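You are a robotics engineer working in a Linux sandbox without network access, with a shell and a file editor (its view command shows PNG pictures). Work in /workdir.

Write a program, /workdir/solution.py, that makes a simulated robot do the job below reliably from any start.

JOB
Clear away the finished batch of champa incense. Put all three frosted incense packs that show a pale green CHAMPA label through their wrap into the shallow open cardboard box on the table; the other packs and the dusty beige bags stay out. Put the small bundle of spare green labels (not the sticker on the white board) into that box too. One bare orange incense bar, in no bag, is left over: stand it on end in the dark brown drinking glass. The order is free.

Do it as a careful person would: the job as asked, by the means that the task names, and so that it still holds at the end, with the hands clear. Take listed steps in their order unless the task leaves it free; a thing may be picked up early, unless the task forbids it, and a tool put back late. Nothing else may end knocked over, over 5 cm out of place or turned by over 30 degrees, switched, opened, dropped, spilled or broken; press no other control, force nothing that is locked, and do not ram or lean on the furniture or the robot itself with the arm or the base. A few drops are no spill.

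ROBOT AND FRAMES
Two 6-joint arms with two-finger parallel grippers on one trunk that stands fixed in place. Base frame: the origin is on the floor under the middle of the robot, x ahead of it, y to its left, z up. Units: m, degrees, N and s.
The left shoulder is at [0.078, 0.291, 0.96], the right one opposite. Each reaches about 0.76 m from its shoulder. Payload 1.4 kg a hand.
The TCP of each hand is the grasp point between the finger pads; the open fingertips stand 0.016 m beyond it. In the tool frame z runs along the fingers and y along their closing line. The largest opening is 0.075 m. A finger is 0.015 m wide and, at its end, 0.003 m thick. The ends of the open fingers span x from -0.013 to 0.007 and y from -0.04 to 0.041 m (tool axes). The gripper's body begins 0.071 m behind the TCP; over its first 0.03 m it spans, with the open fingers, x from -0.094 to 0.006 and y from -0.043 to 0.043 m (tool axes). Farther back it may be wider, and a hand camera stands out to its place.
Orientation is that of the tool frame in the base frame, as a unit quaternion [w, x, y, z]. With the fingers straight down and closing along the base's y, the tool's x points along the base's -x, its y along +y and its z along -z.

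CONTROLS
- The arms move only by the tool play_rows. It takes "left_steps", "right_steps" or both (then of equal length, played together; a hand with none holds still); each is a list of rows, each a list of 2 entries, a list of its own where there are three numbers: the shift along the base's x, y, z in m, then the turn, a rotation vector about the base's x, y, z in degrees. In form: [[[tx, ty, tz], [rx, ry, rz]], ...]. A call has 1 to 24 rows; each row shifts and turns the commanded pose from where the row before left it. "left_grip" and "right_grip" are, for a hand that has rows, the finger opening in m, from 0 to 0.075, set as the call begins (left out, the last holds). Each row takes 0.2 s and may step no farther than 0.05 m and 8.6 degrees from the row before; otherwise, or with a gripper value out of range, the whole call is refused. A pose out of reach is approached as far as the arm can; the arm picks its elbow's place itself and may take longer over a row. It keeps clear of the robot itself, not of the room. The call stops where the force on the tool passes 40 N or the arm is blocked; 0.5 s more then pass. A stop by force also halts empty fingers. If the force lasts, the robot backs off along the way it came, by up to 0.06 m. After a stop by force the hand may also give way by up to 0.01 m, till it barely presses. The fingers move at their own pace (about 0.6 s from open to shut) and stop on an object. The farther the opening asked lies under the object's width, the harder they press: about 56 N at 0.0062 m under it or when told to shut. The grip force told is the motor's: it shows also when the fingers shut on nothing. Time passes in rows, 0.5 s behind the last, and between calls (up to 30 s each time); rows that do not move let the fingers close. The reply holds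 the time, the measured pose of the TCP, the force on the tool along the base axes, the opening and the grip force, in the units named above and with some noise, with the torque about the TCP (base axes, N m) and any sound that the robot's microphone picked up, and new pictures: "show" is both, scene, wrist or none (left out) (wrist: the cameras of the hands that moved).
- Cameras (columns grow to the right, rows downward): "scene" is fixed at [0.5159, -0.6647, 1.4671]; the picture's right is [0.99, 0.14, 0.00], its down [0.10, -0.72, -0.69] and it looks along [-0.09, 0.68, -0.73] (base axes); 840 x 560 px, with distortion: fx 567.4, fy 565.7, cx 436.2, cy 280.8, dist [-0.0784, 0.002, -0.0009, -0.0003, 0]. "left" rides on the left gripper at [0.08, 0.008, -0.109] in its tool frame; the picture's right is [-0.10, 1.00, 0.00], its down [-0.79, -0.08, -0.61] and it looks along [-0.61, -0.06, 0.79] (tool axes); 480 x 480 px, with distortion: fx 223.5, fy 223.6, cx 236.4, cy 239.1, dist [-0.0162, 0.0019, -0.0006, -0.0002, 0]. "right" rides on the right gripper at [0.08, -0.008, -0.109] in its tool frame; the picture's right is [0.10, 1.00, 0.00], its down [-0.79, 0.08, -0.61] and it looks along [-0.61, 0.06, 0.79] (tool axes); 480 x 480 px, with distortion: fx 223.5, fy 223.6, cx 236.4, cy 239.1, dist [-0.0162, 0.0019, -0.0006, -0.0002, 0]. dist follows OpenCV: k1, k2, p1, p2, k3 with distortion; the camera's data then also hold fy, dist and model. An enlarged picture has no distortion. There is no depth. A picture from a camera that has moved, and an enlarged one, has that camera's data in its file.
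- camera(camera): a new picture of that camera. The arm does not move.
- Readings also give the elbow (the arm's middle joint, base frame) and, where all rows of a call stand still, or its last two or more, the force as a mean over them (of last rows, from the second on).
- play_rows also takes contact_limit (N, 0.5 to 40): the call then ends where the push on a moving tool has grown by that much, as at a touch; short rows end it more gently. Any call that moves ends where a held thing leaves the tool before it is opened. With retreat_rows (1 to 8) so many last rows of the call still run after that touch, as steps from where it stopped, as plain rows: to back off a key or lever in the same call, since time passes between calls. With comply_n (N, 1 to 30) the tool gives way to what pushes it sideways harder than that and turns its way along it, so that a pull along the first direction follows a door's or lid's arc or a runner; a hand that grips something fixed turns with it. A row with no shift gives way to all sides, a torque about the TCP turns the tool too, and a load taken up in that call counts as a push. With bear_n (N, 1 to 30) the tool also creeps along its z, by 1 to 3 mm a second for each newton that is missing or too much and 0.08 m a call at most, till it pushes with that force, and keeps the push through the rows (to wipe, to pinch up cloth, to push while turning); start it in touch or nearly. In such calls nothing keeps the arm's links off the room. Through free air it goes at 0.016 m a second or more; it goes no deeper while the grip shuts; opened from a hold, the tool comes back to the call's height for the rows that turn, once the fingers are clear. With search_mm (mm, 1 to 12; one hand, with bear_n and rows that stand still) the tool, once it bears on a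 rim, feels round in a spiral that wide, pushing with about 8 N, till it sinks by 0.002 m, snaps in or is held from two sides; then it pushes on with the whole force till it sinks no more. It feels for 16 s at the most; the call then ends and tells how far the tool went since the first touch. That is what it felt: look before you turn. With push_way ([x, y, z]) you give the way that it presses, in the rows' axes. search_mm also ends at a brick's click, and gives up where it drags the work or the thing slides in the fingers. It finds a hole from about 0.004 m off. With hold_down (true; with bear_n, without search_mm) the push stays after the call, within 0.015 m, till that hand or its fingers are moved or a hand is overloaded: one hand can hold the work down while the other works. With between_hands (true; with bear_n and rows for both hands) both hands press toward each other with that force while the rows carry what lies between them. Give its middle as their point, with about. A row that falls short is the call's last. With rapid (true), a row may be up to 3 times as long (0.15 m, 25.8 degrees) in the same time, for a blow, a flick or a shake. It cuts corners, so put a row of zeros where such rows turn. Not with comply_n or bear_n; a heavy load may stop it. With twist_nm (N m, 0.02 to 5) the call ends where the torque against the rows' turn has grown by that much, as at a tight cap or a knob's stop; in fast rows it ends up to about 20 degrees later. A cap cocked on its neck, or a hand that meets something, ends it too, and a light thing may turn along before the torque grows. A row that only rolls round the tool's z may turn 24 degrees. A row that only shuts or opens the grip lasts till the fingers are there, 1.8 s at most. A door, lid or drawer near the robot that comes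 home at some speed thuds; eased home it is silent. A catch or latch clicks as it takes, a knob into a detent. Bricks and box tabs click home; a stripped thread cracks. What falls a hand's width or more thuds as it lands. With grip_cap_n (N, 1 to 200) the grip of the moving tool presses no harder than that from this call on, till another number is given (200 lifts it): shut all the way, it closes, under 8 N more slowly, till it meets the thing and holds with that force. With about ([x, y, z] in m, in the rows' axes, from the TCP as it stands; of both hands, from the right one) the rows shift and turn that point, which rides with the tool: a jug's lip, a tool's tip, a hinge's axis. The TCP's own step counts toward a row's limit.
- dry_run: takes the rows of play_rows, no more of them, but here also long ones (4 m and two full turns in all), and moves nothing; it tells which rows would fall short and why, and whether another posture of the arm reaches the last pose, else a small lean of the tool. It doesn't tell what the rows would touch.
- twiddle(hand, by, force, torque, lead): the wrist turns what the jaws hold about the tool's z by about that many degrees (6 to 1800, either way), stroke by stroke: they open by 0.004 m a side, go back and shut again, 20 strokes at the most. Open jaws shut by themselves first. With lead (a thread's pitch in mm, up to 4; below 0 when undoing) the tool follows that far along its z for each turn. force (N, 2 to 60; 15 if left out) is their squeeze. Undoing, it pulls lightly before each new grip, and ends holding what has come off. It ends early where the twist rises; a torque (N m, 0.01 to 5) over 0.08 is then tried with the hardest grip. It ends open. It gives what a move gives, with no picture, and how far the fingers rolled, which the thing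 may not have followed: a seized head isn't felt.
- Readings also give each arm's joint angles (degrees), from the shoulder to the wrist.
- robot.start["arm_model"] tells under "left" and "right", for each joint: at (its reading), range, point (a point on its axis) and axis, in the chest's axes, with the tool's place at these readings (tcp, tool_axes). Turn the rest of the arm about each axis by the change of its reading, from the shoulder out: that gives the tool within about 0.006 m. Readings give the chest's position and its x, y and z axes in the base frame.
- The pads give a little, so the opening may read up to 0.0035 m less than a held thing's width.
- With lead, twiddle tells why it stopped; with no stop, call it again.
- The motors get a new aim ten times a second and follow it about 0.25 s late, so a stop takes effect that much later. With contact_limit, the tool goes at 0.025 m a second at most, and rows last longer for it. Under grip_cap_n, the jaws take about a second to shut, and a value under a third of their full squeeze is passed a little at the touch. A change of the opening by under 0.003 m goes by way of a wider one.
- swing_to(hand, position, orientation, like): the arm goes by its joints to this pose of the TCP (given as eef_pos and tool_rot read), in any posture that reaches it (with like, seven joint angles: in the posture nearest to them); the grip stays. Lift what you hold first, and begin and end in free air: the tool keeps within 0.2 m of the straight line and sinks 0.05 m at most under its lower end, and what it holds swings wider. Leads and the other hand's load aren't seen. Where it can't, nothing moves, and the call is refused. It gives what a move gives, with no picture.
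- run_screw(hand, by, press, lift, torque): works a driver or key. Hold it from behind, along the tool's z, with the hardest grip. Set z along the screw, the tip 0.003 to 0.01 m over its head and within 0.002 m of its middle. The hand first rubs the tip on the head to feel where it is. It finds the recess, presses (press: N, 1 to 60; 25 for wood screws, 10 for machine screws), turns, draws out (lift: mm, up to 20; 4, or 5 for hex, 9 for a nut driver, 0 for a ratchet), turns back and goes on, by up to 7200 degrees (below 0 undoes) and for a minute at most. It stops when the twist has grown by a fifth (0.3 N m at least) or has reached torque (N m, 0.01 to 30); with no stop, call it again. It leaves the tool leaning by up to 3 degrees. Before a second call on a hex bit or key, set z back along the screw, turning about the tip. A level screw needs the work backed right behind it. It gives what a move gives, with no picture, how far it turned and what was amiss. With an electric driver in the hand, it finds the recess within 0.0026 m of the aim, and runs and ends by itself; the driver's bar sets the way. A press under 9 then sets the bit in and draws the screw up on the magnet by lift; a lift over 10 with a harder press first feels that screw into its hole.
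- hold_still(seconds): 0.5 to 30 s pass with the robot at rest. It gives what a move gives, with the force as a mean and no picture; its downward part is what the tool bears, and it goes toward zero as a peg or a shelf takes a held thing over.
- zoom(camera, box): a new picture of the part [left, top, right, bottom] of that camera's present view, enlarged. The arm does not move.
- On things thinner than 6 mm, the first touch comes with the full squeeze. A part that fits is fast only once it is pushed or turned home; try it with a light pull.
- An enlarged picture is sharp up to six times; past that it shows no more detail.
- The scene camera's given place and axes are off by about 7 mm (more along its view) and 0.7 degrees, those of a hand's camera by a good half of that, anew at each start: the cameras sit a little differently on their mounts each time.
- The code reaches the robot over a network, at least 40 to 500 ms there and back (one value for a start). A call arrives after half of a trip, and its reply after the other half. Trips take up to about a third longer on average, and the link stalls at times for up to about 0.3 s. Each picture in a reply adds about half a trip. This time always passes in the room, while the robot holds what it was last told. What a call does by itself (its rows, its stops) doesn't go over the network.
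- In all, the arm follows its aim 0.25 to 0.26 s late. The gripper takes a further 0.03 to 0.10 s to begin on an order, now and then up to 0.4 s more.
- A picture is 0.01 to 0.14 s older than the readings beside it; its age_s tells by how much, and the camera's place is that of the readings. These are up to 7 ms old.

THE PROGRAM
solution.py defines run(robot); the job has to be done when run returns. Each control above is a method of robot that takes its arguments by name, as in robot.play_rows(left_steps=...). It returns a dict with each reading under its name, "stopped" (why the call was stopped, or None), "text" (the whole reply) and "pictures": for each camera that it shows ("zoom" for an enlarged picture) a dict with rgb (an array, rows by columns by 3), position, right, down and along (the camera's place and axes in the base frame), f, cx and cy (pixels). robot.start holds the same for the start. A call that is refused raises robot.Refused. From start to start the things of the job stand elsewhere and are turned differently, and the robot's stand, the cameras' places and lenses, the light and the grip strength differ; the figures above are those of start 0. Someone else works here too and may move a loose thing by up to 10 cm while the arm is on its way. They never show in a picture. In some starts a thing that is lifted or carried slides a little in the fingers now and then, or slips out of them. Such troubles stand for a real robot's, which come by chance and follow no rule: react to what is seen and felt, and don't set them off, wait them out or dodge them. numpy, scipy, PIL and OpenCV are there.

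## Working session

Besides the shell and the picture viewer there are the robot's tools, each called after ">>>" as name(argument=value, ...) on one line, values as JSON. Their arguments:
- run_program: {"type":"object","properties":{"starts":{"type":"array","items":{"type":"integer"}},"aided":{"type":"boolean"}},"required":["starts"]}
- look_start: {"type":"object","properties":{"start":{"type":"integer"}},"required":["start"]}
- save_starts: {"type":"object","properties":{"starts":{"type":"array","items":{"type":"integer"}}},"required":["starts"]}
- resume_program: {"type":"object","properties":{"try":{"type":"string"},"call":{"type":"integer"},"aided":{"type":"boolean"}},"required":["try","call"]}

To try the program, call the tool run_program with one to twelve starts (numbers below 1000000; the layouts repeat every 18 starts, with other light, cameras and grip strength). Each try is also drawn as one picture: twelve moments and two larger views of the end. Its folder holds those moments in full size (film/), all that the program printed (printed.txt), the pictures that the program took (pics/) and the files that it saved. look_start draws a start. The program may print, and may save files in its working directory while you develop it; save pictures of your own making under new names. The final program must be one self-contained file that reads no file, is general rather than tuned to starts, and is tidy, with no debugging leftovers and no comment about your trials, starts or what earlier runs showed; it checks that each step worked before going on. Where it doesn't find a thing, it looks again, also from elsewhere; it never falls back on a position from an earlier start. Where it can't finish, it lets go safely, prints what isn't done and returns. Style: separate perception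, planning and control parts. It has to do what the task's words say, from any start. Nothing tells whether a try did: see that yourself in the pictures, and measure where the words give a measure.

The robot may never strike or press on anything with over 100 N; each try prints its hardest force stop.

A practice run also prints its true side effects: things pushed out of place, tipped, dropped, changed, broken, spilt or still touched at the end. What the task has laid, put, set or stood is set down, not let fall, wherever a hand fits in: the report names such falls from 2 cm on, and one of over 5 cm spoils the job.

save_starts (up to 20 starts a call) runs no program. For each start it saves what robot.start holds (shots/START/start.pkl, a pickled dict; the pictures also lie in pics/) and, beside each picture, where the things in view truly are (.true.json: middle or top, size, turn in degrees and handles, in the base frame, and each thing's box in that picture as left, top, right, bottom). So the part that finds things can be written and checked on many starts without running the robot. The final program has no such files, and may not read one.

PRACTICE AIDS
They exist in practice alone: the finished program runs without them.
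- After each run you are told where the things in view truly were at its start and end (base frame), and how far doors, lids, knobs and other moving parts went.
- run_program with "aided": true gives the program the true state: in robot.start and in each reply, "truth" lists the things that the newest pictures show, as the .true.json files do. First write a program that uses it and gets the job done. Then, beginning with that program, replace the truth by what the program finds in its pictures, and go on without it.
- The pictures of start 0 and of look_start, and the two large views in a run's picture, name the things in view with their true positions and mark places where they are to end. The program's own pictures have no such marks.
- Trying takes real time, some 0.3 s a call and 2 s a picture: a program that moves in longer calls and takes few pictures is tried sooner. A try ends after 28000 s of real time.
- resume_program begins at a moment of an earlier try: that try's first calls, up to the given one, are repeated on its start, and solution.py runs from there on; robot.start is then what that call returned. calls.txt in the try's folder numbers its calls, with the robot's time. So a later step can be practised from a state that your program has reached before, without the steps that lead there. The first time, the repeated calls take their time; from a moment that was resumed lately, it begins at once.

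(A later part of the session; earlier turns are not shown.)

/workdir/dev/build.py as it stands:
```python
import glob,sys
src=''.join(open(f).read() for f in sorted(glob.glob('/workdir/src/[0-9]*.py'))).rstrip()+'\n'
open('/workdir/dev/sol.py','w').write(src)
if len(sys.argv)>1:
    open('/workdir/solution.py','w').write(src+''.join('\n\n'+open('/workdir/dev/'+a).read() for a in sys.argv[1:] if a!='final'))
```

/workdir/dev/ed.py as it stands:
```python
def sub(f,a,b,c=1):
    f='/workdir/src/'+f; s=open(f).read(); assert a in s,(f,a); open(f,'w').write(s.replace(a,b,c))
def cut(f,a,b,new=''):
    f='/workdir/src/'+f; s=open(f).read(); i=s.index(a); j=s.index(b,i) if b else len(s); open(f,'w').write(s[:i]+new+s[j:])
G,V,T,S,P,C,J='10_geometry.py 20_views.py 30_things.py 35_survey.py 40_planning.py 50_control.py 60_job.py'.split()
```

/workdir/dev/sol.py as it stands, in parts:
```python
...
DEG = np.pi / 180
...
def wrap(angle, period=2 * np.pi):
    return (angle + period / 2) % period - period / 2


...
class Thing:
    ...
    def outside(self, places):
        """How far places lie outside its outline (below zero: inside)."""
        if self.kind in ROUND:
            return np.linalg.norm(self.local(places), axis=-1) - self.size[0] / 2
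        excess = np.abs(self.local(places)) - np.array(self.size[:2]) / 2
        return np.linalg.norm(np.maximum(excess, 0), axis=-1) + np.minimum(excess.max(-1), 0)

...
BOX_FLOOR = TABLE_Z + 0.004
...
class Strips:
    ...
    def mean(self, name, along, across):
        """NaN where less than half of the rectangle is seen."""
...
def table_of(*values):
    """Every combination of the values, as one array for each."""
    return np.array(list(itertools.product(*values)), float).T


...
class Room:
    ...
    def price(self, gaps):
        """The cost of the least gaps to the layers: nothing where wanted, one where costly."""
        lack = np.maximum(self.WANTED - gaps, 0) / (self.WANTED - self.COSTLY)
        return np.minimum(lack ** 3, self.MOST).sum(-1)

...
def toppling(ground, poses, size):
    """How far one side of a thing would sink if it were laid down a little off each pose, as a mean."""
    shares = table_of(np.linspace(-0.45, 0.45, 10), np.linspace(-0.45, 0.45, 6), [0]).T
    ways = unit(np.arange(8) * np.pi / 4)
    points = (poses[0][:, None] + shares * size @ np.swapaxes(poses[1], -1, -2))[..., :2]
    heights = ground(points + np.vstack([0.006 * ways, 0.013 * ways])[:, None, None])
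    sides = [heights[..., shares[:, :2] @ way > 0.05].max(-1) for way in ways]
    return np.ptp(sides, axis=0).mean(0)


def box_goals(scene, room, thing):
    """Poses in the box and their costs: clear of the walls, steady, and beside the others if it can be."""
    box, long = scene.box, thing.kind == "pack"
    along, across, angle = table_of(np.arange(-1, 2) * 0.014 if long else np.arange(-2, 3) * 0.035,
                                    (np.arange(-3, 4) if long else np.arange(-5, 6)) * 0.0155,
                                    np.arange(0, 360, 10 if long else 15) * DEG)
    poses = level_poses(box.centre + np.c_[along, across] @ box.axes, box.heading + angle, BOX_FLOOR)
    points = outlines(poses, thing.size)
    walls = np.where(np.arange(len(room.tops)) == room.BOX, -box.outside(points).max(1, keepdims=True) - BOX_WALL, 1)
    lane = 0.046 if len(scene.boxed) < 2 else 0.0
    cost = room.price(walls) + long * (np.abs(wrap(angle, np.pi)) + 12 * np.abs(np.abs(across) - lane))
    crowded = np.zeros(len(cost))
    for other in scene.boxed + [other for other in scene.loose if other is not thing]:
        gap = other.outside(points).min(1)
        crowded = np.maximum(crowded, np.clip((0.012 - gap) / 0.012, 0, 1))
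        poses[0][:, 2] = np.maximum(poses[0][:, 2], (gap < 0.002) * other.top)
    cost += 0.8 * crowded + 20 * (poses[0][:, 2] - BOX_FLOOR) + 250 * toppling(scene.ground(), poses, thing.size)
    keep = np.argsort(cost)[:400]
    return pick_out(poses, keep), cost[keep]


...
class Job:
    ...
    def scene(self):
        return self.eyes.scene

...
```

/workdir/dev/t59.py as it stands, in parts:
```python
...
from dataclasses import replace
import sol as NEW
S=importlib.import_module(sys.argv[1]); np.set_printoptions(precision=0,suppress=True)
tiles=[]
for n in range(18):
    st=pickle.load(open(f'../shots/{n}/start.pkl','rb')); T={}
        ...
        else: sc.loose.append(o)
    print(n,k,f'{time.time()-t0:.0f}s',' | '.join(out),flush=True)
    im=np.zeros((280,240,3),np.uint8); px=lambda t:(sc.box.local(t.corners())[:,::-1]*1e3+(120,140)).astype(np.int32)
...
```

```bash
cd /workdir/dev; cp sol.py sol_a.py; python - <<'EOF'
from ed import *
sub(P,"np.vstack([0.006 * ways, 0.013 * ways])[:, None, None]","np.vstack([error * ways for error in (0.007, 0.014, 0.022)])[:, None, None]")
s=open('t59.py').read()
s=s.replace("tiles=[]\n",'''tiles=[]; RISK=[]
def monte(boxed,N=300):
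    rng=np.random.default_rng(1); res=np.zeros((N,2)); sh=S.table_of(np.linspace(-.47,.47,25),np.linspace(-.47,.47,11)).T
    for i in range(N):
        laid=[]
        for j,t in enumerate(boxed):
            pk=t.kind=='pack'
            t=replace(t,centre=t.centre+rng.normal(0,(.009,.005) if pk else (.008,.008))@t.axes,heading=t.heading+rng.normal(0,.04),size=(.183,rng.choice([.033,.035,.04]),.014) if pk else t.size)
            loc=sh*t.size[:2]; p=t.centre+loc@t.axes; h=np.max([np.full(len(p),S.BOX_FLOOR)]+[o.top*(o.outside(p)<0) for o in laid],0)
            sup=(loc[h>h.max()-.003]*1e3).astype(np.float32)
            if j>=2 and cv2.pointPolygonTest(cv2.convexHull(sup),(0,0),True)<2: res[i,j-2]=h.max()-h.min()
            laid.append(replace(t,foot=h.max()))
    r=np.array([(res[:,0]>0).mean(),((res[:,1]>0)&(res[:,1]<.02)).mean(),(res[:,1]>.02).mean()])*100; RISK.append(r); return r
''')
s=s.replace("' | '.join(out),flush=True)","' | '.join(out[2:]),'risk% pack/bundle14/bundle28',monte(sc.boxed),flush=True)")
s+="print('mean risk',np.mean(RISK,0).round(1).tolist())\n"
open('t59.py','w').write(s)
EOF
python build.py; export OMP_NUM_THREADS=1; (timeout 560 python t59.py sol > o0.txt 2>&1 &  timeout 560 python t59.py sol_old > o1.txt 2>&1; wait); cat o0.txt; echo; tail -1 o1.txt
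```

```text
0 7 27s pR [0. 0.] 10 z14 t0.0 c1.3 | bL [0. 0.] -15 z28 t1.2 c5.9 risk% pack/bundle14/bundle28 [4. 3. 6.]
1 6 26s pL [ 14. -15.] -30 z14 t0.0 c2.4 | bL [ -0. -16.] 90 z28 t1.2 c2.4 risk% pack/bundle14/bundle28 [ 0.  3. 13.]
2 5 20s pL [ -0. -15.] 10 z14 t0.0 c1.8 | bL [ -0. -15.] 60 z28 t0.0 c4.1 risk% pack/bundle14/bundle28 [20.  0.  7.]
3 7 34s pL [14. -0.] -20 z14 t0.0 c2.6 | bL [ 35. -15.] -0 z28 t1.2 c5.7 risk% pack/bundle14/bundle28 [ 0. 11. 14.]
4 7 29s pR [0. 0.] 10 z14 t0.0 c1.3 | bL [0. 0.] 30 z28 t0.0 c2.2 risk% pack/bundle14/bundle28 [3. 1. 9.]
5 6 19s pL [14.  0.] 10 z14 t0.0 c2.4 | bL [35. -0.] -60 z28 t1.2 c2.4 risk% pack/bundle14/bundle28 [5. 2. 9.]
6 7 30s pR [0. 0.] -10 z14 t0.0 c1.3 | bL [0. 0.] -75 z28 t1.2 c2.9 risk% pack/bundle14/bundle28 [3. 2. 9.]
7 7 25s pR [0. 0.] -10 z14 t0.0 c1.3 | bL [35.  0.] 15 z28 t1.8 c2.3 risk% pack/bundle14/bundle28 [ 4.  2. 20.]
8 5 19s pL [-14.   0.] -10 z14 t0.0 c2.2 | bL [-35.  -0.] -30 z28 t1.2 c8.8 risk% pack/bundle14/bundle28 [ 3.  1. 12.]
9 8 36s pR [0. 0.] 10 z14 t0.0 c1.3 | bR [0. 0.] 30 z28 t0.0 c1.4 risk% pack/bundle14/bundle28 [4. 1. 9.]
10 5 27s pL [ 0. 15.] -10 z14 t0.0 c1.6 | bL [ 0. 15.] -30 z28 t0.6 c3.0 risk% pack/bundle14/bundle28 [11.  0.  7.]
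11 6 29s pL [-14.   0.] -30 z14 t0.0 c2.0 | bL [-35.  15.] -15 z28 t0.6 c6.1 risk% pack/bundle14/bundle28 [0. 3. 8.]
12 8 38s pR [0. 0.] -10 z14 t0.0 c1.3 | bL [-35.   0.] -30 z28 t1.2 c2.6 risk% pack/bundle14/bundle28 [ 4.  2. 23.]
13 5 24s pR [0. 0.] -10 z14 t0.0 c2.3 | bL [35. -0.] -60 z28 t1.2 c2.7 risk% pack/bundle14/bundle28 [ 4.  2. 16.]
14 6 30s pL [-14. -16.] 10 z14 t0.0 c2.3 | bL [-35. -16.] 30 z28 t0.6 c4.3 risk% pack/bundle14/bundle28 [11.  0. 16.]
15 7 34s pR [0. 0.] 10 z14 t0.0 c1.3 | bL [35. 16.] -15 z28 t2.3 c4.3 risk% pack/bundle14/bundle28 [ 3. 12. 16.]
16 6 24s pR [0. 0.] -10 z14 t0.0 c1.5 | bL [0. 0.] 45 z28 t0.0 c1.9 risk% pack/bundle14/bundle28 [4. 1. 6.]
17 6 26s pR [0. 0.] -10 z14 t0.0 c1.3 | bR [0. 0.] 15 z28 t0.0 c2.6 risk% pack/bundle14/bundle28 [4. 3. 8.]
mean risk [4.8, 2.7, 11.6]

mean risk [26.7, 27.1, 37.1]
```

```bash
cd /workdir/dev; python - <<'EOF'
from ed import *
sub(P,'''    lane = 0.046 if len(scene.boxed) < 2 else 0.0
    cost = room.price(walls) + long * (np.abs(wrap(angle, np.pi)) + 12 * np.abs(np.abs(across) - lane))
''','''    lane, slant = (0.046, 0.0) if len(scene.boxed) < 2 else (0.0, 40 * DEG)
    cost = room.price(walls) + long * (np.abs(np.abs(wrap(angle, np.pi)) - slant) + 12 * np.abs(np.abs(across) - lane))
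''')
sub(P,'''    """Poses in the box and their costs: clear of the walls, steady, and beside the others if it can be."""
''','''    """Poses in the box and their costs: clear of the walls, steady, and beside the others if it can be.

    There is room for the fingers round two packs side by side; the third goes aslant across both.
    """
''')
sub(P,"np.linspace(-0.45, 0.45, 10), np.linspace(-0.45, 0.45, 6)","np.linspace(-0.4, 0.4, 8), np.linspace(-0.4, 0.4, 6)")
s=open('t59.py').read()
a=s.index("            sup=(loc"); b=s.index("            laid.append")
s=s[:a]+'''            if j>=2 and np.ptp(h)>0:
                x=linprog([0,0,1],A_ub=-np.c_[loc,np.ones(len(h))],b_ub=-h,bounds=[(None,None)]*3).x; res[i,j-2]=np.degrees(np.arcsin(min(1,np.hypot(*x[:2]))))
'''+s[b:]
a=s.index("    r=np.array([(res"); b=s.index("; RISK.append")
s=s[:a]+"    r=np.r_[(res>15).mean(0),(res>40).mean(0)]*100"+s[b:]
s=s.replace("import sol as NEW","import sol as NEW\nfrom scipy.optimize import linprog").replace("risk% pack/bundle14/bundle28","% >15 (pack,bundle), >40").replace("N=300","N=200")
open('t59.py','w').write(s)
EOF
python build.py; export OMP_NUM_THREADS=1; (timeout 1200 python t59.py sol > o0.txt 2>&1 &  timeout 1200 python t59.py sol_old > o1.txt 2>&1; wait); cat o0.txt; echo; tail -1 o1.txt
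```

```text
0 7 27s pR [-14.  -0.] 40 z14 t0.0 c1.1 | bL [-0. 16.] -15 z28 t1.2 c5.9 % >15 (pack,bundle), >40 [ 0. 10.  0.  2.]
1 6 27s pL [14.  0.] -50 z14 t0.0 c2.0 | bL [-70. -16.] -75 z14 t1.2 c2.2 % >15 (pack,bundle), >40 [ 0. 18.  0.  0.]
2 5 22s pL [0. 0.] 40 z14 t0.0 c1.4 | bL [-35. -31.] -15 z28 t0.6 c4.1 % >15 (pack,bundle), >40 [0. 6. 0. 4.]
3 7 36s pL [14. -0.] -20 z14 t0.0 c2.6 | bL [ 35. -15.] 45 z28 t1.2 c5.8 % >15 (pack,bundle), >40 [ 0. 16.  0.  2.]
4 7 29s pR [-14.   0.] 40 z14 t0.0 c1.1 | bL [-35. -15.] 60 z28 t0.6 c2.3 % >15 (pack,bundle), >40 [0. 5. 0. 2.]
5 7 25s pR [-14.  -0.] -40 z14 t0.0 c1.2 | bL [35. 31.] 75 z14 t2.3 c2.4 % >15 (pack,bundle), >40 [ 0. 17.  0.  0.]
6 7 32s pR [-14.  -0.] 40 z14 t0.0 c1.1 | bL [-35. -15.] -75 z28 t0.6 c2.6 % >15 (pack,bundle), >40 [0. 6. 0. 2.]
7 7 25s pR [-14.   0.] 40 z14 t0.0 c1.1 | bL [ 35. -31.] 15 z14 t1.2 c1.9 % >15 (pack,bundle), >40 [ 0. 15.  0.  0.]
8 5 18s pL [-14.   0.] -20 z14 t0.0 c2.3 | bL [-35.  16.] -90 z28 t1.2 c8.8 % >15 (pack,bundle), >40 [ 0. 14.  0.  1.]
9 8 32s pR [-14.   0.] 40 z14 t0.0 c1.1 | bR [ 35. -31.] 60 z14 t0.6 c1.3 % >15 (pack,bundle), >40 [ 0. 10.  0.  0.]
10 5 25s pL [-14.  -0.] -40 z14 t0.0 c1.2 | bL [35. 31.] -60 z14 t1.2 c2.8 % >15 (pack,bundle), >40 [ 0. 12.  0.  0.]
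11 6 28s pL [-14.   0.] -40 z14 t0.0 c1.4 | bL [-35.  15.] -30 z28 t0.6 c6.1 % >15 (pack,bundle), >40 [0. 6. 0. 4.]
12 8 32s pR [0. 0.] -40 z14 t0.0 c1.1 | bL [-35.  31.] -90 z28 t0.6 c2.0 % >15 (pack,bundle), >40 [0. 8. 0. 4.]
13 5 18s pR [0. 0.] 40 z14 t0.0 c2.2 | bL [35. 31.] -75 z28 t0.0 c2.4 % >15 (pack,bundle), >40 [0. 6. 0. 4.]
14 6 28s pL [-14. -16.] 30 z14 t0.0 c2.3 | bR [-70. -46.] 15 z28 t0.6 c4.4 % >15 (pack,bundle), >40 [0. 6. 0. 4.]
15 7 32s pR [14. -0.] 40 z14 t0.0 c1.1 | bL [35. 16.] -15 z28 t0.6 c3.8 % >15 (pack,bundle), >40 [0. 8. 0. 1.]
16 6 22s pR [14.  0.] -40 z14 t0.0 c1.3 | bL [70. 31.] -60 z14 t0.0 c2.0 % >15 (pack,bundle), >40 [0. 7. 0. 0.]
17 6 23s pR [0. 0.] -40 z14 t0.0 c1.1 | bL [-35.  31.] -60 z28 t1.2 c2.3 % >15 (pack,bundle), >40 [0. 8. 0. 4.]
mean risk [0.0, 10.0, 0.0, 2.1]

mean risk [24.4, 55.3, 3.1, 8.2]
```

```bash
cd /workdir/dev; python - <<'EOF'
from ed import *
sub(P,"cost += 0.8 * crowded + 20 * (poses[0][:, 2] - BOX_FLOOR)","cost += 0.8 * crowded + 70 * (poses[0][:, 2] - BOX_FLOOR)")
EOF
python build.py; export OMP_NUM_THREADS=1; timeout 575 python t59.py sol > o0.txt 2>&1; cat o0.txt
```

```text
0 7 26s pR [-14.  -0.] 40 z14 t0.0 c1.8 | bL [-0. 16.] -15 z28 t1.2 c7.3 % >15 (pack,bundle), >40 [ 0. 10.  0.  2.]
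1 6 26s pL [14.  0.] -50 z14 t0.0 c2.7 | bL [-70. -16.] -75 z14 t1.2 c2.9 % >15 (pack,bundle), >40 [ 0. 18.  0.  0.]
2 6 23s pL [0. 0.] 40 z14 t0.0 c2.1 | bL [-70.  31.] 15 z14 t0.0 c2.4 % >15 (pack,bundle), >40 [0. 6. 0. 1.]
3 8 38s pL [14. -0.] -20 z14 t0.0 c3.3 | bL [ 35. -15.] -75 z28 t1.2 c3.6 % >15 (pack,bundle), >40 [ 0. 16.  0.  2.]
4 7 31s pR [-14.   0.] 40 z14 t0.0 c1.8 | bL [ 35. -31.] 15 z14 t1.8 c3.4 % >15 (pack,bundle), >40 [ 0. 14.  0.  2.]
5 7 25s pR [-14.  -0.] -40 z14 t0.0 c1.9 | bL [35. 31.] 75 z14 t2.3 c3.1 % >15 (pack,bundle), >40 [ 0. 17.  0.  0.]
6 7 29s pR [-14.  -0.] 40 z14 t0.0 c1.8 | bL [ 70. -16.] 75 z14 t1.8 c3.7 % >15 (pack,bundle), >40 [ 0. 19.  0.  0.]
7 7 24s pR [-14.   0.] 40 z14 t0.0 c1.8 | bL [ 35. -31.] 15 z14 t1.2 c2.6 % >15 (pack,bundle), >40 [ 0. 15.  0.  0.]
8 5 18s pL [-14.   0.] -20 z14 t0.0 c3.0 | bL [-35.  16.] -90 z28 t1.2 c10.2 % >15 (pack,bundle), >40 [ 0. 14.  0.  1.]
9 8 30s pR [-14.   0.] 40 z14 t0.0 c1.8 | bR [ 35. -31.] 60 z14 t0.6 c2.0 % >15 (pack,bundle), >40 [ 0. 10.  0.  0.]
10 5 23s pL [-14.  -0.] -40 z14 t0.0 c1.9 | bL [35. 31.] -60 z14 t1.2 c3.5 % >15 (pack,bundle), >40 [ 0. 12.  0.  0.]
11 6 27s pL [-14.   0.] -40 z14 t0.0 c2.1 | bL [35. 31.] -15 z14 t2.3 c7.0 % >15 (pack,bundle), >40 [ 0. 14.  0.  0.]
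12 8 34s pR [0. 0.] -40 z14 t0.0 c1.8 | bL [-35.  31.] -90 z28 t0.6 c3.4 % >15 (pack,bundle), >40 [0. 8. 0. 4.]
13 5 20s pR [0. 0.] 40 z14 t0.0 c2.9 | bL [35. 31.] -75 z28 t0.0 c3.8 % >15 (pack,bundle), >40 [0. 6. 0. 4.]
14 6 27s pL [-14. -16.] 30 z14 t0.0 c3.0 | bL [-35.  31.] 30 z14 t1.8 c5.2 % >15 (pack,bundle), >40 [ 0. 12.  0.  0.]
15 7 28s pR [14. -0.] 40 z14 t0.0 c1.8 | bL [35. 16.] -15 z28 t0.6 c5.2 % >15 (pack,bundle), >40 [0. 8. 0. 1.]
16 6 21s pR [14.  0.] -40 z14 t0.0 c2.0 | bL [70. 31.] -60 z14 t0.0 c2.7 % >15 (pack,bundle), >40 [0. 7. 0. 0.]
17 7 27s pR [0. 0.] -40 z14 t0.0 c1.8 | bR [-70. -31.] 60 z14 t0.6 c2.0 % >15 (pack,bundle), >40 [ 0. 14.  0.  0.]
mean risk [0.0, 12.3, 0.0, 1.1]
```

View /workdir/pics/fill_sol.png

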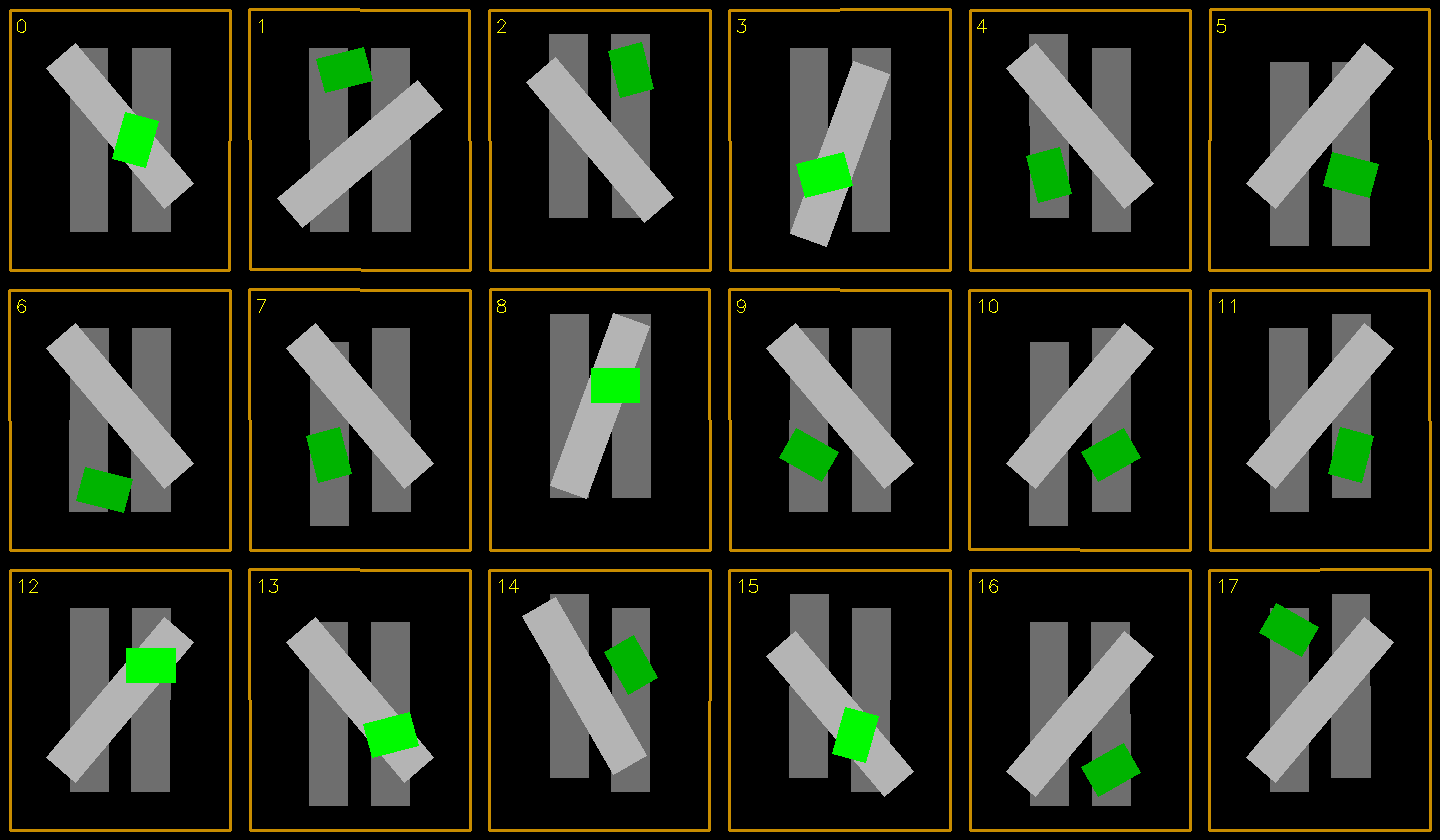

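```bash
cd /workdir/dev; python build.py final; cd ..; awk 'length>120{print FILENAME": "FNR": "length}' solution.py; grep -n -i -E "debug|todo|xxx|trial|start [0-9]|run [0-9]|pickle|open\(|imwrite|truth" solution.py; diff dev/final_c.py solution.py; cp solution.py dev/final_d.py; cp -r src dev/src_025; cd dev; python fake.py 22 25
```

```text
1501a1502,1511
> def toppling(ground, poses, size):
>     """How far one side of a thing would sink if it were laid down a little off each pose, as a mean."""
>     shares = table_of(np.linspace(-0.4, 0.4, 8), np.linspace(-0.4, 0.4, 6), [0]).T
>     ways = unit(np.arange(8) * np.pi / 4)
>     points = (poses[0][:, None] + shares * size @ np.swapaxes(poses[1], -1, -2))[..., :2]
>     heights = ground(points + np.vstack([error * ways for error in (0.007, 0.014, 0.022)])[:, None, None])
>     sides = [heights[..., shares[:, :2] @ way > 0.05].max(-1) for way in ways]
>     return np.ptp(sides, axis=0).mean(0)
> 
> 
1503c1513,1516
<     """Poses in the box and their costs: clear of the walls, and beside the others if it can be."""
---
>     """Poses in the box and their costs: clear of the walls, steady, and beside the others if it can be.
> 
>     There is room for the fingers round two packs side by side; the third goes aslant across both.
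>     """
1505,1506c1518,1520
<     along, across, angle = table_of(np.linspace(-1, 1, 3) * (0.014 if long else 0.06),
<                                     np.linspace(-1, 1, 7) * 0.046, np.arange(0, 360, 10 if long else 15) * DEG)
---
>     along, across, angle = table_of(np.arange(-1, 2) * 0.014 if long else np.arange(-2, 3) * 0.035,
>                                     (np.arange(-3, 4) if long else np.arange(-5, 6)) * 0.0155,
>                                     np.arange(0, 360, 10 if long else 15) * DEG)
1510,1511c1524,1525
<     lane = 0.046 if len(scene.boxed) < 2 else 0.0
<     cost = room.price(walls) + long * (np.abs(wrap(angle, np.pi)) + 12 * np.abs(np.abs(across) - lane))
---
>     lane, slant = (0.046, 0.0) if len(scene.boxed) < 2 else (0.0, 40 * DEG)
>     cost = room.price(walls) + long * (np.abs(np.abs(wrap(angle, np.pi)) - slant) + 12 * np.abs(np.abs(across) - lane))
1517,1518c1531,1532
<     cost += 0.8 * crowded + 20 * (poses[0][:, 2] - BOX_FLOOR)
<     keep = np.argsort(cost)[:300]
---
>     cost += 0.8 * crowded + 70 * (poses[0][:, 2] - BOX_FLOOR) + 250 * toppling(scene.ground(), poses, thing.size)
>     keep = np.argsort(cost)[:400]
Another try is needed: the push has not moved it.
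```

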